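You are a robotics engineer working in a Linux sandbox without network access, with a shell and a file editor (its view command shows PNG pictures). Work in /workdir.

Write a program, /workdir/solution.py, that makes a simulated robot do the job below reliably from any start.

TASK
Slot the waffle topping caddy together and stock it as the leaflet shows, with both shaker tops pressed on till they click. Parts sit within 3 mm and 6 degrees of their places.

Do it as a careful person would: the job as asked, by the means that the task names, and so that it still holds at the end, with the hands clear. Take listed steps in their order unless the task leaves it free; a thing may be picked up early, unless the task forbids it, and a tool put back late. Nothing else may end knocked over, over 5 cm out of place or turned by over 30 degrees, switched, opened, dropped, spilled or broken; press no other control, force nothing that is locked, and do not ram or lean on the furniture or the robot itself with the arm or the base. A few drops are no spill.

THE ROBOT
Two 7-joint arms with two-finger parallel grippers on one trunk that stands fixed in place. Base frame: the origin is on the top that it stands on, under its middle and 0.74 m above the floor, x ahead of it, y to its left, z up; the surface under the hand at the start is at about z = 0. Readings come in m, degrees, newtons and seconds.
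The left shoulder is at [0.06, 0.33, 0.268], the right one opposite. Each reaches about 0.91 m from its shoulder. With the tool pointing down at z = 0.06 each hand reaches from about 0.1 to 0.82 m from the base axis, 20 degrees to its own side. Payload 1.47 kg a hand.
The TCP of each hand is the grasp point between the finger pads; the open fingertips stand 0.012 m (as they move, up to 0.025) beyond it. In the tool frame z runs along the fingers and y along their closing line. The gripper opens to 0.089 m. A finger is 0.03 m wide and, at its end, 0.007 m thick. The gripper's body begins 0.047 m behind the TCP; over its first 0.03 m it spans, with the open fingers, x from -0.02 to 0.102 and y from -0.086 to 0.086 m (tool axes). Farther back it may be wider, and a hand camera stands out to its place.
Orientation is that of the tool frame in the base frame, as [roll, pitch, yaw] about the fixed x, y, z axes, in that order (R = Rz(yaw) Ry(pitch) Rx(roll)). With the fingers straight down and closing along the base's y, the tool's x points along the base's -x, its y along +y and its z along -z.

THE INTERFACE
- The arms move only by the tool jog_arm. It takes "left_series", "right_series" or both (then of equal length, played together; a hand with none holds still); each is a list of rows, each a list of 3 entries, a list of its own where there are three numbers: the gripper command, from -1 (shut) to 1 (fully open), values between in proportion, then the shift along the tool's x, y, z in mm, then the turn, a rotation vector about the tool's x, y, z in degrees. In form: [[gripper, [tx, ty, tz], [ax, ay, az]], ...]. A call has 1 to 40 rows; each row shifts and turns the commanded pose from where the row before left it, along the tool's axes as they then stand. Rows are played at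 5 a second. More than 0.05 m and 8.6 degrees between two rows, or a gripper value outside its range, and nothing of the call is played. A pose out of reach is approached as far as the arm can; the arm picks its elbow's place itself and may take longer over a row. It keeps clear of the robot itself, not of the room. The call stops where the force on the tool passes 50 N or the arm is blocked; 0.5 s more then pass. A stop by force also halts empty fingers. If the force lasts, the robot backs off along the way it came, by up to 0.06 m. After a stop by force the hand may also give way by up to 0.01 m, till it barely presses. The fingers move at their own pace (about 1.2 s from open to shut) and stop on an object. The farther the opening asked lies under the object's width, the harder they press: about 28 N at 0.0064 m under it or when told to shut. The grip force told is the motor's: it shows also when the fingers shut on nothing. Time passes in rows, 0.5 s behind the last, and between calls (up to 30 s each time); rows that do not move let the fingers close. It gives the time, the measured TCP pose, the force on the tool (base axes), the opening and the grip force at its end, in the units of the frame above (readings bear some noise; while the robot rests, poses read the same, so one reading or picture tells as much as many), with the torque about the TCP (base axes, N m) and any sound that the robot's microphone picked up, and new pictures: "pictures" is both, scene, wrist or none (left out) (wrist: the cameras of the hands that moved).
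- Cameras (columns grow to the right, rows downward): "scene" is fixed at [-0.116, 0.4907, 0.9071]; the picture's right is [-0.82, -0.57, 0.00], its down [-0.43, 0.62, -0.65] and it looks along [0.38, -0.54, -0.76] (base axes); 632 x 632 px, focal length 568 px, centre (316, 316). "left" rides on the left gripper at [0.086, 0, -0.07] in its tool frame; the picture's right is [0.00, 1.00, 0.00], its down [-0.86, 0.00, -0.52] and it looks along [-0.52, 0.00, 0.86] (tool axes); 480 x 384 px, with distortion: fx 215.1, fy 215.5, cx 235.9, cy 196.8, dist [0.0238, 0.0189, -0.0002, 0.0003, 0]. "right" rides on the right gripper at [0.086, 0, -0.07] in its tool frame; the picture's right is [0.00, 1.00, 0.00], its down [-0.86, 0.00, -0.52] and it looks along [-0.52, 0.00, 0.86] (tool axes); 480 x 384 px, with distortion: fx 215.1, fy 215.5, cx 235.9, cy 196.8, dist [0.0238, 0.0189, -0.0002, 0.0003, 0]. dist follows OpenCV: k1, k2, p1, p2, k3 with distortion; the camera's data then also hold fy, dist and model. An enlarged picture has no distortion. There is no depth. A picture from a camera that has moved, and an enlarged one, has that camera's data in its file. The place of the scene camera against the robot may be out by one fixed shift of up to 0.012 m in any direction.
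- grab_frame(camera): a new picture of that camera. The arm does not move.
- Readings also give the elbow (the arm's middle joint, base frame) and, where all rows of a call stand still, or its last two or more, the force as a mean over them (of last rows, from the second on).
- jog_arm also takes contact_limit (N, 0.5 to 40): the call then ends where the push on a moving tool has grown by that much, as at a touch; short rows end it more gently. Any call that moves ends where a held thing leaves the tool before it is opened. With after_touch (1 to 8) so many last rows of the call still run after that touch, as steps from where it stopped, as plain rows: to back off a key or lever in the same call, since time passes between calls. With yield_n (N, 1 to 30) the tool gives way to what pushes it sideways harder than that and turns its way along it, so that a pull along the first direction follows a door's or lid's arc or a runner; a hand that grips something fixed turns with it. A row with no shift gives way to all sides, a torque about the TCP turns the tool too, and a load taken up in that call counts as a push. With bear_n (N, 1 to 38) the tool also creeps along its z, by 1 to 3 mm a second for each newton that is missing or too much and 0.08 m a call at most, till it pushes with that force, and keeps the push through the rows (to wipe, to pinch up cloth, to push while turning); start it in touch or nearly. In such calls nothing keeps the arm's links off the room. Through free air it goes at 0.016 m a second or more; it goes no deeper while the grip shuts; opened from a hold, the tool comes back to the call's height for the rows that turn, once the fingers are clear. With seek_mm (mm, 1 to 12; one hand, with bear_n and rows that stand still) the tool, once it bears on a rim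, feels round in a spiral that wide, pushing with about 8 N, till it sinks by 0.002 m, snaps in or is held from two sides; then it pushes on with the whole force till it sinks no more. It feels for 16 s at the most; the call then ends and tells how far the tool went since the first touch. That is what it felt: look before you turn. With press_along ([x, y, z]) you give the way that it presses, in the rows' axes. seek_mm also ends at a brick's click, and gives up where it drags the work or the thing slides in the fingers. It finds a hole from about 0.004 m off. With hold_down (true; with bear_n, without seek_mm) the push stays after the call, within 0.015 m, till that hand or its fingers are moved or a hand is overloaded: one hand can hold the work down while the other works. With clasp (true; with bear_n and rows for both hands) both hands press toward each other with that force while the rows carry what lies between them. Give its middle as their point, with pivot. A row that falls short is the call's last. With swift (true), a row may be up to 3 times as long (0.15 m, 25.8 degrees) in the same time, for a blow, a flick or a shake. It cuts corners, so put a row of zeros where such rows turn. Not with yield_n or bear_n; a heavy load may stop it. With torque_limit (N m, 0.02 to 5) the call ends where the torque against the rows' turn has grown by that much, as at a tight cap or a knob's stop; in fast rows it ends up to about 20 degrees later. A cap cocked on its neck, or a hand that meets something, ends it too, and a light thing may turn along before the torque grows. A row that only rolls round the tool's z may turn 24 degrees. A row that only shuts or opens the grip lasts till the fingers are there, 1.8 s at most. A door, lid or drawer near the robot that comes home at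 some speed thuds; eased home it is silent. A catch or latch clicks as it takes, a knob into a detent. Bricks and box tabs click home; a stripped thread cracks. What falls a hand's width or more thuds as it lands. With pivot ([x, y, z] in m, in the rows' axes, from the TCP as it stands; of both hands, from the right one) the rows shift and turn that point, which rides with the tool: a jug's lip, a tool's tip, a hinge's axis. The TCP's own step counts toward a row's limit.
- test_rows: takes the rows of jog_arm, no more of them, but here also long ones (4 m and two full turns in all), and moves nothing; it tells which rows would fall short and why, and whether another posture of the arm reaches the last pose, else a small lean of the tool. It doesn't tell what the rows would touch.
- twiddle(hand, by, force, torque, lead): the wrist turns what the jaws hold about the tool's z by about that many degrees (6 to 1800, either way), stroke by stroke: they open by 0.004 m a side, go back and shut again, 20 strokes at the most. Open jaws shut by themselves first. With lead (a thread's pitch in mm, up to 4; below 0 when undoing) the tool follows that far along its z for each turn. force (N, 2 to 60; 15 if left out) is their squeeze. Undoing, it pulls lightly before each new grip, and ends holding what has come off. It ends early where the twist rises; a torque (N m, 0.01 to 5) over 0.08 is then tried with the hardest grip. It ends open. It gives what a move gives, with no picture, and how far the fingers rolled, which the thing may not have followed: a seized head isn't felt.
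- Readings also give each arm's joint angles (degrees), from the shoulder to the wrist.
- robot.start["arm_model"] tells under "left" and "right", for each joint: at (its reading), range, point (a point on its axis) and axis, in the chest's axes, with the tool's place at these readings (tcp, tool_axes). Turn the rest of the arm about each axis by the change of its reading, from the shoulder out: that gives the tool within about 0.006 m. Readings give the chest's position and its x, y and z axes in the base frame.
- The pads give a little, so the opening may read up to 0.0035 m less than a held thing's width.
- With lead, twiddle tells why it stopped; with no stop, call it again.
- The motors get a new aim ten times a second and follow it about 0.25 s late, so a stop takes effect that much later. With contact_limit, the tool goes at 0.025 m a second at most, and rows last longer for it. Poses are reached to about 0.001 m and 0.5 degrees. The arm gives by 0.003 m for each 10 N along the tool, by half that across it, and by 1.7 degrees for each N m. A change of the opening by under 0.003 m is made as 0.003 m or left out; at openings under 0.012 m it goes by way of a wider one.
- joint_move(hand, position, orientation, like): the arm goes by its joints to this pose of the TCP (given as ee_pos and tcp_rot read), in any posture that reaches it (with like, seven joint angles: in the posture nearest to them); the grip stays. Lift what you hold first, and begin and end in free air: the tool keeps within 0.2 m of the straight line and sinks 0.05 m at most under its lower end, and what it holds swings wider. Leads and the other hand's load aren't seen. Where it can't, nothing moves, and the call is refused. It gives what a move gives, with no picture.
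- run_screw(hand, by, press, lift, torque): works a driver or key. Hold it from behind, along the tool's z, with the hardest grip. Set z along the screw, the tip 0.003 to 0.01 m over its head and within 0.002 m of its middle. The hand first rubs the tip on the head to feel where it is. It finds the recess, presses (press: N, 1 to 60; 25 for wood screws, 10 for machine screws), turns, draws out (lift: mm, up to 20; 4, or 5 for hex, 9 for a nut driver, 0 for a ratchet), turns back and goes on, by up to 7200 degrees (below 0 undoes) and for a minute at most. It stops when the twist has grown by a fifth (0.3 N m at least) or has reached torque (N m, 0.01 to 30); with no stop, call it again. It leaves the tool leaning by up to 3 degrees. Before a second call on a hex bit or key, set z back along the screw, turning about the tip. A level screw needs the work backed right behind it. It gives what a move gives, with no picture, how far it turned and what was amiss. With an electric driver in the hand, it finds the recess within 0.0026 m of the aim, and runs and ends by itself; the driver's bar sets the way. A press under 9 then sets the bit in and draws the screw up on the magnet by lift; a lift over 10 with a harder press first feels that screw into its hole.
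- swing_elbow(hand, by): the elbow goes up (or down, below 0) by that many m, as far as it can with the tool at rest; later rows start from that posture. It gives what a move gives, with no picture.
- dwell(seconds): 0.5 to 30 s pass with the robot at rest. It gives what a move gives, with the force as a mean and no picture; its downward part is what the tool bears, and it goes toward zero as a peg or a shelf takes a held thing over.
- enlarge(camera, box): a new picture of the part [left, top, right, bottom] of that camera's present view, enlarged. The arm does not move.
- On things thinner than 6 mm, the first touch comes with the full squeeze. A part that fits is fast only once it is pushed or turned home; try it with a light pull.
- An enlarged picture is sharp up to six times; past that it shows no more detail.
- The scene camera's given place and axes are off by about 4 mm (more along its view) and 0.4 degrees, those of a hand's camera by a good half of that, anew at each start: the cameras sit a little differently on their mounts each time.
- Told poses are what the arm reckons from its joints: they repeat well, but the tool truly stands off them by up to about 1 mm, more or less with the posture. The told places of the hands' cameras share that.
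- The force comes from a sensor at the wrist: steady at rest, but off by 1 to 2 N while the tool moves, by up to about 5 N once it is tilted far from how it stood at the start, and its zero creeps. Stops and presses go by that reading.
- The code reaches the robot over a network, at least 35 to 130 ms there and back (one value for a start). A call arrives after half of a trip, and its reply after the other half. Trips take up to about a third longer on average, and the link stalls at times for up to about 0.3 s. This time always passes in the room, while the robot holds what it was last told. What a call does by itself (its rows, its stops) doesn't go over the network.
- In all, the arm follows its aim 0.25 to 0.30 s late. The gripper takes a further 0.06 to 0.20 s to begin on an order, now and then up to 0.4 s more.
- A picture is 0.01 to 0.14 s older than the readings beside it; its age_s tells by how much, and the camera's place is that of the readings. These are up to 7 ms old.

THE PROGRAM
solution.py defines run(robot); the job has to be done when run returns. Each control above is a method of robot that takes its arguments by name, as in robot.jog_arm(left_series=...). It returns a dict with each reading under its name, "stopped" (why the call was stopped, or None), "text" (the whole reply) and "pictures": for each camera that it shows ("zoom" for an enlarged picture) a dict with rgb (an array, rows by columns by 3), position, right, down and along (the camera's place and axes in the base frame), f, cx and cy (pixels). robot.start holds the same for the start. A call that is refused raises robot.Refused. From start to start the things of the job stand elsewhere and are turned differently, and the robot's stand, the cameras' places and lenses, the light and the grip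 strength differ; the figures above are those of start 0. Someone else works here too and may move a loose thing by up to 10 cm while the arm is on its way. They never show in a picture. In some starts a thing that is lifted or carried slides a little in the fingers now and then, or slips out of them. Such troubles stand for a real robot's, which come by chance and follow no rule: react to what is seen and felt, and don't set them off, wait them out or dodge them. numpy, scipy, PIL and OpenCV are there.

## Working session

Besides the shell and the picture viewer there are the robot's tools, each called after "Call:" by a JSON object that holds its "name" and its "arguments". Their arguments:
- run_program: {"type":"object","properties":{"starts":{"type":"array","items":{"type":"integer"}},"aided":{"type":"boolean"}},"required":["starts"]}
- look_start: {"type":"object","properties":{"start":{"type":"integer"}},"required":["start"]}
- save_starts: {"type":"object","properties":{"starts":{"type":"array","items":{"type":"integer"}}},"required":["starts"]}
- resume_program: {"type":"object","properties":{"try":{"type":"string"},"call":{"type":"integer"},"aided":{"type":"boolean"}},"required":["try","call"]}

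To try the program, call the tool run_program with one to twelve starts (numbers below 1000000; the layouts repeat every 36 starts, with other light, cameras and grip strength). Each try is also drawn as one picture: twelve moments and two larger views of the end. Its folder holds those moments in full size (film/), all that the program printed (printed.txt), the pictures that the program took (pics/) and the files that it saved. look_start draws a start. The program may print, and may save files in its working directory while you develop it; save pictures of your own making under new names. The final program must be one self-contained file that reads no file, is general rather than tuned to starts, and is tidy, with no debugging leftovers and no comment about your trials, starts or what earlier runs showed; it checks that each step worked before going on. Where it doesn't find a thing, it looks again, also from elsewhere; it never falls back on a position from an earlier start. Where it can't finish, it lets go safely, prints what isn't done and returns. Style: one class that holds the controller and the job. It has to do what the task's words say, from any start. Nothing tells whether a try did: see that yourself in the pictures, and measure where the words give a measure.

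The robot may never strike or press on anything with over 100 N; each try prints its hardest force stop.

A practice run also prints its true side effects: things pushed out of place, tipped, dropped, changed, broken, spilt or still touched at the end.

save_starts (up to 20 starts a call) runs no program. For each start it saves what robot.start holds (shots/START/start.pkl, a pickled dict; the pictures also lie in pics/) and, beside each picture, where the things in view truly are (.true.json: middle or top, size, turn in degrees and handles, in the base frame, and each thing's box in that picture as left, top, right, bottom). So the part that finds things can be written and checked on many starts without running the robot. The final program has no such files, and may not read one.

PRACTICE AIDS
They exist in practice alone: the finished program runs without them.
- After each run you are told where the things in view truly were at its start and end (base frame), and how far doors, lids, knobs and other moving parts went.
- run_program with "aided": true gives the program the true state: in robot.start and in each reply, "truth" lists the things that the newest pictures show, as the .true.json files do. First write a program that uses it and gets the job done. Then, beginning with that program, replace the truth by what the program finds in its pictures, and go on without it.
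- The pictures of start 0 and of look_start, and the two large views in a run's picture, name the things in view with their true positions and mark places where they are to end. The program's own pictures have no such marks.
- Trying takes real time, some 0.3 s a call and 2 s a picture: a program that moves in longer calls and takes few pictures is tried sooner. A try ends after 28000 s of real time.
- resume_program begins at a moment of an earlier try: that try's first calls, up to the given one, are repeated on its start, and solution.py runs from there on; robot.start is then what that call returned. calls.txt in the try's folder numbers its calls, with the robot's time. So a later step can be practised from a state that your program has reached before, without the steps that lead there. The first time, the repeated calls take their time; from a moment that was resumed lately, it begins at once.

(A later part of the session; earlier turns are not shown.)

```bash
cd /workdir && cat src/50_job.py
```

```text
    # ---------------------------------------------------------------- handling

    @staticmethod
    def hover_height(thing):
        """How far over its grip the hand stands to look at a thing."""
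        return height_of(thing.kind) - GRIPS[thing.kind][2] + 25

    @staticmethod
    def sight_pose(thing, goal):
        """Where a part is held while its seat is measured."""
        return shifted(goal @ frame(10 * (thing.name in STOCK)), z={"top": 75, "sign": 40}.get(thing.kind, ENTRY[thing.kind] + 12))

    def crowded_by_board(self, thing):
        """The way from the handle board to a divider that stands so close that the knuckles don't fit between."""
        board = self.things["board"]
        if thing.kind == "divider" and not (board.placed or fallen(board.pose) or fallen(thing.pose)):
            offset = carried(inverse(thing.pose), board.pose[:3, 3])
            if abs(offset[1]) < 75 and abs(offset[0]) < 100:
                return -np.sign(offset[1]) * thing.pose[:3, 1]
        return None

    def approach(self, thing, option):
        """The tool's poses for taking a thing: where it looks, the way near, the way down to the grip and the way out."""
        pick, away = thing.pose @ frame(yaw=option.spin) @ option.grasp, self.crowded_by_board(thing)
        if fallen(thing.pose):
            look = pick @ frame(z=-self.hover_height(thing))
            return SimpleNamespace(look=look, near=[look @ frame(z=15)], down=[pick], out=[look])
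        look = shifted(pick, z=self.hover_height(thing))
        if away is None:
            return SimpleNamespace(look=look, near=[shifted(look, z=-15)], down=[pick], out=[shifted(pick, z=12 + 2 * thing.pose[2, 3])])

        # Next to the handle board the tool comes tilted away from it, so that a knuckle passes the handle's bar.
        def tilted(angle, about):
            return frame(*about) @ turn(*np.cross((0, 0, 1), away) * angle) @ frame(*-about) @ pick

        steep, held = tilted(12, carried(pick, (0, 0, tip_reach(6))) + (0, 0, 8)), tilted(4, thing.pose[:3, 3])
        drawn = held @ frame(z=-20)
        return SimpleNamespace(look=shifted(look, z=70), near=[shifted(steep, *away * side + (0, 0, up)) for side, up in ((12, 80), (12, 22), (0, 21))],
                               down=[shifted(steep, z=5), held], out=[drawn, shifted(drawn, *away * 14 + (0, 0, 12)), shifted(pick, *away * 24 + (0, 0, 45))])

    def choose(self, thing, goals, hands):
        """Brings the hand that can best take a thing to one of its goals over the thing, and returns how it will do so."""
        options = self.options(thing, goals, hands)
        for hand in dict.fromkeys(option.hand for option in options):
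            own = [(option, self.approach(thing, option)) for option in options if option.hand == hand][:80]
            self.use(hand)
            self.overlook(hand, thing.pose, np.clip(self.polar(hand, own[0][1].look)[2], -120, 120))
            takes = {}
            for option, poses in own:
                self.opening[hand] = option.opening
                there, key = self.way_to(hand, poses.look), (option.spin, option.index)
                taking = [*there, *poses.near, *poses.down, *poses.out]
                if key not in takes:
                    takes[key] = self.reaches(hand, taking)
                if not takes[key]:
                    continue
                over = self.sight_pose(thing, option.goal) @ option.grasp
                onward = self.route(hand, taking[-1], over, self.loaded_points(thing.kind, option.grasp, option.width), self.prisms((thing.name,)))
                if self.reaches(hand, [*taking, *onward, option.goal @ option.grasp]):
                    self.set_fingers(hand, option.opening)
                    self.go(hand, there)
                    return option
        return None

    def confirm(self, hand, thing, play):
        """Makes sure that a thing still stands within some play of where it was last seen."""
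        before = thing.pose
        thing.lost = not self.locate(hand, thing)
        if thing.lost or apart(thing.pose, before) > play:
            raise RuntimeError(f"the {thing.name} has moved")

    def grip(self, thing, option):
        """Shuts the fingers on a thing, coming from the place to look at it."""
        hand = option.hand
        self.confirm(hand, thing, 8)
        self.wait(1.5)
        self.confirm(hand, thing, 2.5)
        thing.tried.append((hand, option.index))
        poses = self.approach(thing, option)
        self.go(hand, [*poses.near[:-1], shifted(poses.near[-1], z=4)], 15)
        self.settle(hand, poses.near[-1], np.array([0, 0, tip_reach(option.opening)]), min((option.opening - option.width) / 8, 0.8))
        self.move(hand, poses.down, 2 if fallen(thing.pose) else 5, contact_limit=5)
        if norm(self.tool(hand)[:3, 3] - poses.down[-1][:3, 3]) > (2 if self.reading["stopped"] else 3):
            self.move(hand, poses.near[::-1], 8)
            thing.lost = fallen(thing.pose)
            raise RuntimeError(f"the {hand} hand can't get to the {thing.name}")
        self.set_fingers(hand, 0)
        if abs(self.gap(hand) - option.width + 1) > 3.2:
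            thing.lost = True
            raise RuntimeError(f"the {hand} hand missed the {thing.name}")
        x, _, z = (inverse(self.tool(hand)) @ thing.pose - inverse(option.grasp))[:3, 3]
        thing.pose = self.tool(hand) @ frame(x, 0, z) @ inverse(option.grasp)
        thing.placed, thing.held, self.load[hand] = False, option, thing
        # A squeezed thing looks displaced; by how much is seen while it still stands.
        seen = self.see_load(hand) if thing.kind in ROUND else None
        thing.distortion = np.eye(4) if seen is None else inverse(thing.pose) @ seen
        return poses.out

    def take(self, thing, goals, hands):
        """Picks a thing up so that it can be set at one of its goals, and returns how; None if no arm can do both."""
        option = self.choose(thing, goals, hands)
        if option:
            self.go(option.hand, self.grip(thing, option), 7)
        return option

    def release(self, hand):
        """Opens a hand a little and takes it off its load, backwards first if one finger is under the load."""
        thing, self.load[hand] = self.load[hand], None
        self.set_fingers(hand, min(thing.held.width + (5.5 if thing.kind in ROUND else 9), thing.held.opening))
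        back = self.aim[hand] @ frame(z=-25 * (abs(self.aim[hand][2, 1]) > 0.5))
        self.go(hand, [back, shifted(back, z=self.hover_height(thing))], 8)

    def set_down(self, hand, spots):
        """Puts what a hand holds on the table, at the first of some spots that it can reach."""
        thing = self.load[hand]
        grasp = inverse(thing.pose) @ self.tool(hand)
        for spot in spots:
            way = self.way_to(hand, shifted(spot, z=14) @ grasp)
            room = self.clearance(carried(spot @ grasp, self.hand_points(thing.held.opening)), self.prisms((thing.name,)))
            if (room > 3 or len(spots) == 1) and self.reaches(hand, way + [spot @ grasp]):
                self.carry(hand, way[-1])
                self.lower(hand, 14 if fallen(spot) else 45, 1, 4)
                thing.pose, thing.lost = spot, fallen(spot)
                return self.release(hand)
        raise RuntimeError(f"there is no room to set the {thing.name} down")

    def let_go(self):
        """Empties the hand that is in use, gently, and takes it up."""
        hand = self.hand
        thing = self.load[hand]
        if thing:
            grasp = inverse(thing.pose) @ self.tool(hand)
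            with suppress(RuntimeError):
                self.set_down(hand, sorted(self.free_spots(thing), key=lambda spot: self.strain(hand, spot @ grasp) + apart(spot, thing.pose) / 30))
        if self.load[hand]:
            with suppress(RuntimeError):
                self.lower(hand, 300, 5, 4)
            thing.lost, self.load[hand] = True, None
        if self.opening[hand] == 0:
            self.set_fingers(hand, self.gap(hand) + 8)
        self.move(hand, [at_height(self.aim[hand], max(self.aim[hand][2, 3], 200))], 10)

    # --------------------------------------------------------------------- job

    def seats(self, thing):
        """What a part goes into, and the poses in the frame of that in which the part is in its place."""
        if thing.name in DIVIDERS:
            return self.things["base"], [frame(GROOVE_X * DIVIDERS[thing.name], 0, FLOOR, yaw) for yaw in (90, -90)]
        if thing.name in STOCK:
            _, _, column, row = STOCK[thing.name]
            return self.things["base"], [frame(column * CELL_X, row * CELL_Y, FLOOR, 90 * row)]
        if thing.name in TOPS:
            return self.things[TOPS[thing.name]], [frame(z=TOP_SEAT, yaw=yaw) for yaw in (0, 30, -30)]
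        if thing.name == "sign":
            return self.things["board"], [frame(z=SIGN_SEAT, yaw=yaw) for yaw in (0, 180)]
        return self.things["base"], [frame(z=FLOOR, yaw=yaw) for yaw in (0, 180)]

    def sight(self, hand, thing, anchor, seat):
        """Holds a part over its seat and measures both; returns the seat's pose and how the part is held."""
        base = self.things["base"]
        for _ in range(3):
            grasp = inverse(thing.pose) @ self.tool(hand)
            self.carry(hand, self.sight_pose(thing, anchor.pose @ seat) @ grasp)
            grasp, before = self.measure_grasp(hand), base.pose
            if not self.locate(hand, base, 5, 2):
                base.lost = True
                self.search(base)
            elif apart(base.pose, before) < 4 and anchor is base:
                return base.pose @ seat, grasp
            elif apart(base.pose, before) < 4:
                play = (3, 3, 0, 0, 0, 0) if anchor.kind in ROUND else (0, 1.5, 0, 1, 0, 1)
                pose, quality = self.refine([self.look_at(hand, anchor)], anchor, play, anchor.pose)
                return (pose if quality >= GOOD_FIT[anchor.kind] else anchor.pose) @ seat, grasp
        raise RuntimeError("the base doesn't stay in its place")

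    def insert(self, hand, thing, anchor, seat):
        """Lowers a held part into its seat, feeling for the way in with light taps."""
        entry = ENTRY[thing.kind]
        for x, y in TAPS[:6 * len(thing.tried)]:
            goal, grasp = self.sight(hand, thing, anchor, seat)

            def height():
                return (self.tool(hand) @ inverse(grasp))[2, 3] - goal[2, 3]

            self.settle(hand, shifted(goal @ frame(x, y), z=entry + 4) @ grasp, inverse(grasp)[:3, 3])
            if self.lower(hand, 12 if thing.kind == "board" else 8.5, 1, 3):
                if height() < 12 or self.lower(hand, height() - 5, 3, 8):
                    if thing.name in STOCK:
                        drift = (self.tool(hand) @ inverse(grasp) - goal)[:2, 3]
                        self.move(hand, [shifted(self.aim[hand], *-drift, -1)], 1, contact_limit=5)
                    self.lower(hand, height() + 4, 1, 5)
                if height() < 3.5:
                    return
            self.lift(hand, entry + 8 - height(), 5)
        raise RuntimeError(f"the {thing.name} doesn't go in")

    def press(self, top):
        """Presses a shaker top with the shut fingertips, harder and harder until it clicks."""
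        hand = self.hand
        self.set_fingers(hand, 0)
        poses = [frame(*top.pose[:2, 3], FLOOR + TOP_SEAT + height_of("top") + tip_reach(0), yaw) @ pointing_down(0) for yaw in range(0, 360, 15)]
        poses.sort(key=lambda pose: self.strain(hand, pose) + norm(rotation_vector(inverse(pose) @ self.aim[hand])) / 100)
        ways = (self.way_to(hand, shifted(pose, z=10)) for pose in poses[:8])
        way = next((way for way in ways if self.reaches(hand, way + [shifted(way[-1], z=-20)])), None)
        if way is None:
            raise RuntimeError(f"the {top.name} is out of reach for pressing")
        self.go(hand, way)
        self.lower(hand, 16, 1.5, 4)
        clicked = False
        for force in (10, 16, 22, 28, 33, 38):
            self.move(hand, [self.aim[hand]] * 5, bear_n=force)
            clicked = any("snap" in line or "click" in line for line in self.reading["text"].split("\n") if line.startswith("heard"))
            if clicked:
                break
        self.aim[hand] = self.tool(hand)
        self.lift(hand, 50)
        if not clicked:
            raise RuntimeError(f"the {top.name} didn't click")

    def free(self, thing):
        """Stands a part that has fallen or is hard to get at where there is room round it."""
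        if thing.kind == "divider" and abs(thing.pose[2, 3] - REST_FLOOR) < 1 and not fallen(thing.pose):
            return self.slide_rest(thing)
        option = self.take(thing, self.free_spots(thing), HANDS)
        if option:
            self.set_down(option.hand, [option.goal])
        elif fallen(thing.pose) and not self.in_caddy(frame(*middle_of(thing.kind, thing.pose))):
            self.drag(thing)

    def way_clear(self, thing):
        """The shift over the table that gives a fallen thing the most room without its pushing anything."""
        prisms, body = self.prisms((thing.name,)), carried(thing.pose, self.edges(thing.kind)[::2, 0])

        def crowding(shift):
            pushes = min(self.clearance(body + shift * part / 12, prisms) for part in range(13)) < min(self.clearance(body, prisms), 3) - 1
            gaps = np.c_[self.separation(body + shift, prisms)[0], self.table_room(body + shift) - 30, self.column_room(body + shift) - 50]
            return np.inf if pushes else np.exp(-gaps / 25).sum()

        return min((frame(yaw=yaw)[:3, 0] * length for yaw in range(0, 360, 15) for length in (0, 30, 60, 90)), key=crowding)

    def drag(self, thing):
        """Draws a fallen part away from what hems it in, with the fingertips pressed on its back."""
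        shift, back = self.way_clear(thing), carried(thing.pose, self.body_points(thing.kind))[:, 2].max()
        over = frame(*middle_of(thing.kind, thing.pose)[:2], back + tip_reach(DRAG_GAP) - 3, bearing(thing.pose[:, 2]))
        poses = [over @ frame(yaw=yaw) @ pointing_down(0) for yaw in (0, 180) if shift.any()]
        for hand, pose in sorted(product(HANDS, poses), key=lambda choice: self.strain(*choice)):
            swept = np.vstack([carried(pose, self.hand_points(DRAG_GAP)) + shift * part / 4 for part in range(5)])
            if self.strain(hand, pose) > 20 or self.clearance(swept, self.prisms((thing.name,))) < 1:
                continue
            self.use(hand)
            self.overlook(hand, thing.pose, np.clip(self.polar(hand, pose)[2], -120, 120))
            self.set_fingers(hand, DRAG_GAP)
            way = self.way_to(hand, shifted(pose, z=11))
            if self.reaches(hand, [*way, pose, shifted(pose, *shift)]):
                self.go(hand, way)
                thing.pose, thing.lost = shifted(thing.pose, *shift), True
                self.lower(hand, back + 6, 2, 3)
                self.move(hand, [shifted(self.aim[hand], *shift)], 3, bear_n=5)
                self.aim[hand] = self.tool(hand)
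                return self.lift(hand, 40, 5)

    def slide_rest(self, divider):
        """Draws the rest a little away from the robot by the handle board that stands in it."""
        board = self.things["board"]
        away = min((divider.pose[:2, 3] - axis for axis, _ in self.columns()), key=norm)
        shift = frame(*away / norm(away) * self.rest_play)
        option = self.rest_play and self.choose(board, [shift @ board.pose @ frame(yaw=yaw) for yaw in (0, 180)], self.calibrated)
        if option:
            self.grip(board, option)
            self.rest_play = 0
            for thing in (self.things[name] for name in ("rest", *DIVIDERS)):
                thing.pose = thing.pose if thing.placed else shift @ thing.pose
            self.go(option.hand, [shift @ self.aim[option.hand]], 2)
            self.release(option.hand)

    def make_room(self):
        """Frees the parts that would be hard to get at when their turn comes, with the caddy grown up beside them."""
        parts = [self.things[name] for name in STEPS]
        poses, hemmed_in = [thing.pose for thing in parts], []
        for thing in parts:
            anchor, seats = self.seats(thing)
            options = self.options(thing, [anchor.pose @ seat for seat in seats], self.calibrated)
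            if not options or options[0].cost > 18:
                hemmed_in.append(thing)
            thing.pose = anchor.pose @ seats[0]
        for thing, pose in zip(parts, poses):
            thing.pose = pose
        for thing in hemmed_in:
            self.attempt(thing, self.free)

    def bring(self, thing):
        """Takes a part from where it stands and puts it in its place."""
        anchor, seats = self.seats(thing)
        option = not fallen(thing.pose) and self.take(thing, [anchor.pose @ seat for seat in seats], self.calibrated)
        if not option:
            self.free(thing)
            raise RuntimeError(f"the {thing.name} couldn't be brought to its place in one go")
        seat = inverse(anchor.pose) @ option.goal
        self.insert(option.hand, thing, anchor, seat)
        thing.pose, thing.placed = anchor.pose @ seat, True
        self.release(option.hand)

    def peer_down(self, hand, thing):
        """Takes a hand's camera straight over a part of the caddy, if it gets there."""
        for twist in (0, 45, -45, 90, -90):
            pose = frame(yaw=bearing(self.aim[hand][:, 0]) + twist) @ pointing_down(-15)
            pose = shifted(pose, *at_height(thing.pose, 305)[:3, 3] - (pose @ self.mount[hand])[:3, 3])
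            way = self.way_to(hand, pose)
            if self.column_room(carried(pose, self.envelope(hand))).min() > 10 and self.reaches(hand, way):
                return self.go(hand, way)

    def check(self, thing):
        """Makes sure by sight that a part sits in its place."""
        base = self.things["base"]
        seat = inverse(base.pose) @ thing.pose
        loose = thing.name in (*STOCK, "sign")
        tolerance = min(1.9 + 0.2 * len(thing.tried), 2.6) if loose else 4
        for again in (False, True):
            if again:
                self.peer_down(self.hand, thing)
            self.locate(self.hand, base, 4, 1.5)
            thing.pose = base.pose @ seat
            seen = self.locate(self.hand, thing, 1 if thing.colour == "wood" else 5, 2)
            if seen and apart(thing.pose, base.pose @ seat) < tolerance:
                thing.pose = base.pose @ seat
                return
        thing.placed, thing.lost = False, not seen
        raise RuntimeError(f"the {thing.name} isn't in its place")

    def fit(self, thing):
        """Does one step of the leaflet."""
        if not thing.placed:
            self.bring(thing)
        self.check(thing)
        if thing.name in TOPS:
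            self.press(thing)

    def attempt(self, thing, action):
        """Does something with a part, and tries again where it goes wrong."""
        for _ in range(10):
            try:
                if thing.lost:
                    self.recover(thing)
                return action(thing)
            except RuntimeError as trouble:
                print(f"Trying again, as {trouble}.")
                self.let_go()
        raise RuntimeError(f"all attempts with the {thing.name} failed")

    def work(self):
        """Does the job, or as much of it as can be done."""
        remaining = list(STEPS)
        try:
            self.take_stock()
            self.make_room()
            for name in STEPS:
                self.attempt(self.things[name], self.fit)
                if name in TOPS:
                    del self.things[name]
                    self.things[TOPS[name]].kind = "capped"
                    self.attempt(self.things[TOPS[name]], self.fit)
                remaining.remove(name)
        except (RuntimeError, self.robot.Refused) as trouble:
            print(f"Stopped, as {trouble}. Not done: {', '.join(remaining)}.")
        for hand in HANDS:
            self.park(hand)


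def run(robot):
    CaddyJob(robot).work()
```

```bash
cd /workdir && cat src/30_see.py
```

```text
    # ------------------------------------------------------------------ seeing

    @staticmethod
    def camera_pose(picture):
        pose = frame(*1000 * np.array(picture["position"]))
        pose[:3, :3] = Rotation.from_matrix(np.array([picture[axis] for axis in ("right", "down", "along")]).T).as_matrix()
        return pose

    def look(self, hand, points=None):
        """An undistorted picture from a hand's camera, enlarged as far as keeps the given points in it."""
        lens = self.robot.start["pictures"][hand]
        size = np.array(lens["rgb"].shape[1::-1])
        low, high = np.zeros(2), size
        if points is not None:
            seen = carried(inverse(self.tool(hand) @ self.mount[hand]), points)
            pixels = np.clip(lens["f"] * seen[:, :2] / np.maximum(seen[:, 2:], 1) + (lens["cx"], lens["cy"]), 0, size)
            half = size / 2 * np.clip(np.max(np.ptp(pixels, axis=0) / size), 1 / 6, 1)
            middle = np.clip((pixels.min(0) + pixels.max(0)) / 2, half, size - half)
            low, high = middle - half, middle + half
        picture = self.robot.enlarge(camera=hand, box=[int(round(v)) for v in (*low, *high)])["pictures"]["zoom"]
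        return self.view(hand, picture)

    def view(self, hand, picture):
        told = self.camera_pose(picture)
        return SimpleNamespace(hand=hand, rgb=np.asarray(picture["rgb"], np.float32), told=told, tool=told @ inverse(self.mount[hand]),
                               gap=self.gap(hand), f=picture["f"], centre=np.array([picture["cx"], picture["cy"]]) - 0.5)

    def camera(self, view):
        return view.told @ self.mount_error[view.hand]

    @staticmethod
    def pixels(view, seen):
        """Where points of the camera's frame lie in a view."""
        return view.f * seen[..., :2] / np.maximum(seen[..., 2:], 1) + view.centre

    @staticmethod
    def sample(image, pixels):
        pixels = pixels.astype(np.float32)
        return cv2.remap(image, pixels[..., 0], pixels[..., 1], cv2.INTER_LINEAR, borderMode=cv2.BORDER_REPLICATE)

    def likeness(self, hand, rgb, colour, faint=False):
        """How well pixels match a colour, or a faint shade of it, from 0 to 1; colours are taken against the table's."""
        logs = np.log(rgb + 4) - self.table_colour[hand]
        light, chroma = logs[..., 1], logs[..., ::2] - logs[..., 1:2]
        saturation = norm(chroma, axis=-1)
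        if colour == "table":
            return ramp(saturation, 0.11, 0.06) * ramp(light, -0.8, -0.55) * ramp(light, 0.36, 0.24)
        if colour == "white":
            return ramp(norm(chroma - (0.035, -0.055), axis=-1), 0.11, 0.07) * ramp(light, 0.1, 0.32)
        if colour == "cream":
            return ramp(norm(chroma - (0.04, -0.08), axis=-1), 0.07, 0.04) * ramp(light, -0.1, 0.15)
        hue, tolerance, least, most = COLOURS[colour]
        if faint:
            tolerance, least = 1.3 * tolerance, 0.17
        off = np.abs(wrapped(np.degrees(np.arctan2(chroma[..., 1], chroma[..., 0])) - hue))
        return ramp(off, 1.3 * tolerance, 0.8 * tolerance) * ramp(saturation, 0.7 * least, 1.1 * least) * ramp(saturation, 1.1 * most, 0.9 * most)

    @staticmethod
    @lru_cache
    def edges(kind):
        """Points along the edges of a thing, each with its direction and the normals of the two faces that meet there."""
        if kind in PLATES:
            thickness, half = PLATES[kind]
            outline = [(-x, z) for x, z in half] + half[::-1]
            rings = np.array([[(x, y, z) for x, z in outline] for y in (-thickness / 2, thickness / 2)], float)
        else:
            angles = np.radians(np.arange(0, 360, 8))
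            rings = np.array([np.c_[r * np.cos(angles), r * np.sin(angles), 0 * angles + z] for r, z in PROFILES[kind]])
        following = np.roll(rings, -1, axis=1)
        cap = np.broadcast_to(rings[-1].mean(0) - rings[0].mean(0), rings[:1].shape)
        faces = np.concatenate([-cap, np.cross(following - rings, np.roll(rings, -1, axis=0) - rings)[:-1], cap])
        faces /= norm(faces, axis=-1, keepdims=True)
        sides = faces[1:-1]
        lines = np.concatenate([np.stack([following, rings, faces[:-1], faces[1:]], 2).reshape(-1, 4, 3),
                                np.stack([rings[:-1], rings[1:], np.roll(sides, 1, axis=1), sides], 2).reshape(-1, 4, 3)])
        if kind == "base":
            corners = np.array([(x * INNER_X, y * INNER_Y, RIM) for x, y in ((1, 1), (-1, 1), (-1, -1), (1, -1))])
            inner = [(b, a, (0, 0, 1), np.cross((0, 0, 1), b - a) / norm(b - a)) for a, b in zip(corners, np.roll(corners, -1, 0))]
            lines = np.concatenate([lines, inner])
        found = []
        for start, end, one, other in lines:
            length = norm(end - start)
            count = max(int(length / (1.2 if length < 20 and kind in PLATES else 3)), 1) * bool(start[0] or end[0])
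            found += [(start + (end - start) * (i + 0.5) / count, (end - start) / length, one, other) for i in range(count)]
        return np.array(found)

    @staticmethod
    @lru_cache
    def section(kind):
        """A map, four cells to the mm, of the half outline of a thing."""
        half = PLATES[kind][1] if kind in PLATES else PROFILES[kind]
        corners = np.rint(4 * (np.array([(0, half[0][1]), *half, (0, half[-1][1])]) + (0, 1))).astype(np.int32)
        return cv2.erode(cv2.fillPoly(np.zeros((560, 560), np.uint8), [corners], 1), np.ones((3, 3))) > 0

    def within(self, kind, points):
        """Which points of a thing's own frame lie inside it."""
        x, y, z = np.moveaxis(points, -1, 0)
        cells = np.clip(np.rint(4 * np.array([z + 1, np.abs(x) if kind in PLATES else np.hypot(x, y)])), 0, 559).astype(int)
        return self.section(kind)[tuple(cells)] & (kind in ROUND or np.abs(y) < PLATES[kind][0] / 2 - 0.3)

    def hidden(self, view, thing, pose, points):
        """Which points of a thing are hidden in a view by the gripper, by other things or by the thing itself."""
        eye = carried(inverse(pose), self.camera(view)[:3, 3])
        rays = points[:, None] + np.linspace(0.1, 1, 30)[:, None] ** 2 * (eye - points)[:, None]
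        x, y, z = np.moveaxis(carried(inverse(view.tool) @ pose, rays), -1, 0)
        outward = np.abs(y) - view.gap / 2
        ends = tip_reach(view.gap) + 3 - 36 * (outward > 15) - 0.6 * np.maximum(outward - 15, 0)
        covered = (np.abs(x) < 18) & (outward > -1.5) & (z < ends) | (x < 40) & (z < -42)
        covered |= (carried(pose, rays)[..., 2] < height_of("rest")) & (thing.colour == "wood" and not fallen(pose))
        prisms = self.prisms((thing.name, "rest"), near=(carried(pose, (0, 0, 0)), 350))
        beside, above = self.separation(carried(pose, rays).reshape(-1, 3), prisms)
        covered |= (np.maximum(beside, above) < -0.5).any(1).reshape(x.shape)
        return (covered | self.within(thing.kind, rays) & (thing.kind != "base")).any(1)

    def measure(self, view, thing, pose, reach):
        """Finds the edges of the picture that lie within reach of a thing's edges, square to them."""
        camera = self.camera(view)
        points, along, one, other = self.edges(thing.kind).transpose(1, 0, 2)
        sight = carried(inverse(pose), camera[:3, 3]) - points
        front = np.stack([np.sum(sight * one, 1), np.sum(sight * other, 1)]) > 0
        bend = np.sum(one * other, 1, keepdims=True)
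        inner = (thing.kind == "base") & np.all(np.abs(points[:, :2]) < (99, 63), 1)
        outline = (front[0] != front[1]) | inner
        crease = front.all(0) & (bend[:, 0] < 0.9) & (thing.kind != "base")
        to_camera = inverse(camera) @ pose
        at = self.pixels(view, carried(to_camera, points))
        keep = (outline | crease) & (np.sum(np.cross(one, other) * along, 1) > 0)
        keep &= np.all((at > 4) & (at < np.array(view.rgb.shape[1::-1]) - 5), 1)
        keep[keep] = ~self.hidden(view, thing, pose, points[keep])
        if keep.sum() < 8:
            return None
        inward = np.where(front[0, :, None], bend * one - other, bend * other - one)[keep]
        points, at, outline = points[keep], at[keep], outline[keep]
        tangent = self.pixels(view, carried(to_camera, points + along[keep])) - at
        length = norm(tangent, axis=1, keepdims=True)
        tangent /= length + 1e-9
        normal = tangent[:, ::-1] * (1, -1)
        normal *= -np.sign(np.sum(normal * (self.pixels(view, carried(to_camera, points + inward)) - at), 1, keepdims=True))
        scale = view.f / np.median(carried(to_camera, points)[:, 2])
        steps = np.arange(-int(reach * scale) - 6, int(reach * scale) + 7)
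        smooth = cv2.GaussianBlur(view.rgb ** 2, (0, 0), 0.7)
        line = at[:, None] + steps[:, None] * normal[:, None]
        linear = np.mean([self.sample(smooth, line + side * tangent[:, None]) for side in (-2, -1, 0, 1, 2)], 0)
        profile = np.sqrt(linear)
        slope = norm(np.roll(linear, -1, 1) - np.roll(linear, 1, 1), axis=2)
        before, after = np.roll(slope, 1, 1), np.roll(slope, -1, 1)
        contrast = 75 * slope / ((profile.mean(2) + 5) * (profile.mean(2) + 50))
        strength = contrast ** 2 / (contrast ** 2 + 60) * (slope >= before) * (slope > after)
        strength[:, :3] = strength[:, -3:] = 0
        if thing.colour in COLOURS:
            glare, light = ramp(profile[..., 0], 244, 252), np.log(profile.mean(2) + 4)
            like = np.maximum(self.likeness(view.hand, profile, thing.colour, faint=True), glare * (thing.colour == "wood"))
            darker = ramp(np.roll(light, 3, 1) - np.roll(light, -3, 1), 0.05, 0.3)
            gate = np.roll(like, 2, 1) * np.where(outline[:, None], np.maximum(1 - np.roll(like, -3, 1), darker), 0.7)
            strength *= np.maximum(gate, 0.6 * (thing.kind in ROUND))
        offset = steps + np.clip((after - before) / (2 * (2 * slope - before - after) + 1e-6), -0.5, 0.5)
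        return SimpleNamespace(view=view, points=points, at=at, normal=normal, scale=scale, steps=steps, offset=offset,
                               strength=strength, weight=ramp(length[:, 0] / scale, 0, 0.6))

    def match(self, views, thing, placing, spread, search=True):
        """Fits a thing's edges to views.

        placing(values) gives the thing's pose and the error of the camera's mount; spread tells how far each
        value may be from zero. Returns the values and the share of the edges that was found.
        """
        spread, values, quality = np.array(spread, float), np.zeros(len(spread)), 0.0

        def moved(m, trial):
            pose, error = placing(trial)
            return np.sum((self.pixels(m.view, carried(inverse(m.view.told @ error) @ pose, m.points)) - m.at) * m.normal, 1)

        for window in ((None, 1.5, 0.7, 0.4) if search else (3.0, 3.0, 1.5, 0.7, 0.4)):
            reach = 2 * spread.max() if window is None else 3 * window
            measured = [m for m in (self.measure(view, thing, placing(values)[0], reach) for view in views) if m]
            if not measured:
                return values, 0.0
            rates = [np.stack([moved(m, values + step) - moved(m, values) for step in np.eye(len(values)) / 10], 1) * 10 for m in measured]
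            if window is None:
                values = self.best_on_grid(measured, rates, spread)
                continue
            change = np.zeros(len(values))
            for _ in range(5):
                normal, pull, found = np.diag(3 / spread ** 2), -3 * (values / spread ** 2), []
                for m, rate in zip(measured, rates):
                    sigma = max(window * m.scale, 0.9)
                    miss = m.offset - (moved(m, values) + rate @ change)[:, None]
                    support = m.strength * np.exp(-(miss / sigma) ** 2 / 2)
                    best = np.arange(len(miss)), support.argmax(1)
                    weight = m.weight * support[best] / sigma ** 2
                    normal += rate.T @ (rate * weight[:, None])
                    pull += rate.T @ (weight * (miss[best] + rate @ change))
                    found.append(np.c_[support[best] * m.weight, m.weight])
                change = np.linalg.solve(normal, pull)
            values = values + change
            quality = np.divide(*np.vstack(found).sum(0))
        return values, quality

    @staticmethod
    def best_on_grid(measured, rates, spread):
        """The values within their spread at which the most edges are met."""
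        travel = np.sqrt(np.mean(np.vstack([rate / m.scale for m, rate in zip(measured, rates)]) ** 2, 0))
        axes = [np.linspace(-s, s, 2 * min(int(s * t / 0.7) + 1, 10) + 1) for s, t in zip(spread, travel)]
        grid = np.stack(np.meshgrid(*axes), -1).reshape(-1, len(spread))
        score = np.zeros(len(grid))
        for m, rate in zip(measured, rates):
            width = 2 * int(0.7 * m.scale) + 1
            near = cv2.GaussianBlur(cv2.dilate(m.strength, np.ones((1, width))), (2 * width + 1, 1), 0) * m.weight[:, None]
            index = np.clip(np.rint(grid @ rate.T).astype(int) - m.steps[0], 0, len(m.steps) - 1)
            score += near[np.arange(len(near)), index].sum(1)
        return grid[np.argmax(score * (1 - 0.03 * np.sum((grid / spread) ** 2, 1)))]

    def match_holes(self, view, thing, placing, spread):
        """Fits the ring of holes in a shaker top to a view, as match does with edges."""
        spread = np.array(spread, float)

        def on_face(values, pixels):
            camera = inverse(placing(values)[0] @ frame(z=height_of(thing.kind))) @ self.camera(view)
            rays = np.c_[(pixels - view.centre) / view.f, np.ones(len(pixels))] @ camera[:3, :3].T
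            return camera[:2, 3] - rays[:, :2] * camera[2, 3] / rays[:, 2:]

        size = view.f / norm(carried(placing(0 * spread)[0], (0, 0, height_of(thing.kind))) - view.told[:3, 3])
        light = np.log(view.rgb.mean(2) + 4)
        spots = cv2.GaussianBlur(light, (0, 0), 1.4 * size) - cv2.GaussianBlur(light, (0, 0), 0.5 * size)
        rows, columns = np.nonzero((spots > 0.05) & (spots == cv2.dilate(spots, np.ones((2 * int(1.2 * size) + 1,) * 2))))
        dy, dx = np.gradient(spots)
        bends = np.c_[np.gradient(dx, axis=1)[rows, columns], np.gradient(dy, axis=0)[rows, columns]]
        pixels = np.c_[columns, rows] - np.clip(np.c_[dx[rows, columns], dy[rows, columns]] / np.minimum(bends, -1e-6), -1, 1)
        pixels = pixels[(bends.max(1) < 0.2 * bends.min(1)) & (norm(on_face(0 * spread, pixels), axis=1) < 2 * spread.max() + 12)]
        if len(pixels) < 7:
            return 0 * spread, 0.0
        places = on_face(0 * spread, pixels)
        middles = box_points(*[(-2 * spread.max(), 2 * spread.max())] * 2, (0, 0), 0.5)[::2, :2]
        misses = np.abs(norm(places - middles[:, None], axis=2) - HOLE_RING)
        ring = pixels[misses[np.exp(-misses ** 2).sum(1).argmax()] < 1.3]
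        if len(ring) < 7:
            return 0 * spread, 0.0

        def residuals(values):
            holes = on_face(values, ring) @ (1, 1j)
            phase = np.mean(np.exp(12j * np.angle(holes)))
            return np.r_[np.abs(holes) - HOLE_RING, np.angle(np.exp(12j * np.angle(holes)) / phase) * HOLE_RING / 12, 0.05 * values / spread]

        values = least_squares(lambda v: np.r_[residuals(v)[:len(ring)], 0.05 * v / spread], 0 * spread, loss="soft_l1", f_scale=0.2).x
        fit = least_squares(residuals, values, loss="cauchy", f_scale=0.15)
        count = np.sum(np.hypot(*fit.fun[:2 * len(ring)].reshape(2, -1)) < 0.5)
        return fit.x, count / 12 * (count >= 7)

    def refine(self, views, thing, spread, pivot):
        """A thing's pose from views and how well it fits; spread gives its play along and about the axes of a pivot."""
        free = np.flatnonzero(spread)

        def placing(values):
            return pivot @ nudge(values @ np.eye(6)[free]) @ inverse(pivot) @ thing.pose, self.mount_error[views[0].hand]

        if thing.kind in ("top", "capped") and len(views) == 1 and not fallen(thing.pose):
            values, quality = self.match_holes(views[0], thing, placing, np.array(spread)[free])
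        else:
            values, quality = self.match(views, thing, placing, np.array(spread)[free], search=len(free) < 6)
        return placing(values)[0], quality

    def look_at(self, hand, thing, margin=12):
        """A picture that is filled by a thing and a margin round it."""
        length, width = np.max([(abs(x) + a + r, abs(y) + b + r) for x, y, a, b, r, _ in PRISMS[thing.kind]], 0) + margin
        return self.look(hand, carried(thing.pose, box_points((-length, length), (-width, width), (0, height_of(thing.kind)), 999)))

    def locate(self, hand, thing, shift=10.0, spin=4.0):
        """Brings the pose of a thing that may have been shifted up to date, and tells whether the thing was there."""
        spread = (shift, shift, 7 * (hand not in self.calibrated), 0, 0, spin * (thing.kind not in ROUND or fallen(thing.pose)))
        pivot = frame(*middle_of(thing.kind, thing.pose), bearing(thing.pose[:, int(thing.kind in ROUND)]))
        pose, quality = self.refine([self.look_at(hand, thing, shift + 6)], thing, spread, pivot)
        if quality < GOOD_FIT[thing.kind] * (0.7 if fallen(pose) else 1):
            return False
        self.note(thing, at_height(pose, thing.pose[2, 3]))
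        return True

    def see_load(self, hand):
        """The pose in which a hand's camera sees its load, which may have slid and tipped in the fingers, or None."""
        thing = self.load[hand]
        view, pivot = self.look_at(hand, thing), thing.pose @ frame(z=GRIPS[thing.kind][2])
        best, least = None, GOOD_FIT[thing.kind]
        for sag, slide, pitch, odds in ((0, 6, 2, 1), (0, 12, 12, 0.76), (16, 10, 20, 0.72)):
            spread = (slide, 1, slide + 2, 0, pitch, 0.5 * (thing.kind not in ROUND))
            pose, quality = self.refine([view], posed(thing, shifted(thing.pose, z=-sag)), spread, pivot)
            if odds * quality >= least:
                best, least = pose, odds * quality
        return best

    def measure_grasp(self, hand):
        """How the hand holds its load just now: the tool's pose in the frame of the thing."""
        thing, pose = self.load[hand], self.see_load(hand)
        thing.pose = shifted(thing.pose, z=-20) if pose is None else pose @ inverse(thing.distortion)
        grasp = inverse(thing.pose) @ self.tool(hand)
        if pose is None or norm(rotation_vector(inverse(grasp) @ thing.held.grasp)) > 14:
            raise RuntimeError(f"the {thing.name} sits askew in the {hand} hand")
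        return grasp

    def calibrate(self, hand):
        """Finds how a hand's camera truly sits, from views of the base from many sides and heights."""
        base = self.things["base"]
        azimuth, _, _ = self.polar(hand, base.pose)
        over = frame(*base.pose[:2, 3], 250, azimuth)
        poses = [over @ frame(yaw=twist) @ pointing_down(0) for twist in (-120, -60, 0, 60, 120)]
        poses += [at_height(pose, 130) for pose in poses[::-1]]
        poses = [pose for pose in poses if self.strain(hand, pose) < 6
                 and self.clearance(carried(pose, self.hand_points(20)), self.prisms()) > 20]
        if len(poses) < 3:
            return
        self.use(hand)
        self.overlook(hand, base.pose)
        self.opening[hand], views = 20, []
        for pose in poses:
            way = self.way_to(hand, pose)
            if self.reaches(hand, way):
                self.go(hand, way)
                if not views and not self.locate(hand, base):
                    self.search(base)
                    return
                views.append(self.look_at(hand, base))

        def placing(values):
            return base.pose @ frame(*values[:2], 0, values[2]), self.mount_error[hand] @ nudge(values[3:])

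        for _ in range(3 * (len(views) >= 3)):
            values, quality = self.match(views, base, placing, (5, 5, 2, 3, 3, 3, 0.3, 0.3, 0.3), search=False)
            base.pose, self.mount_error[hand] = placing(values)
        if len(views) >= 3 and quality >= GOOD_FIT["base"]:
            self.calibrated.append(hand)
        else:
            self.mount_error[hand] = np.eye(4)
```

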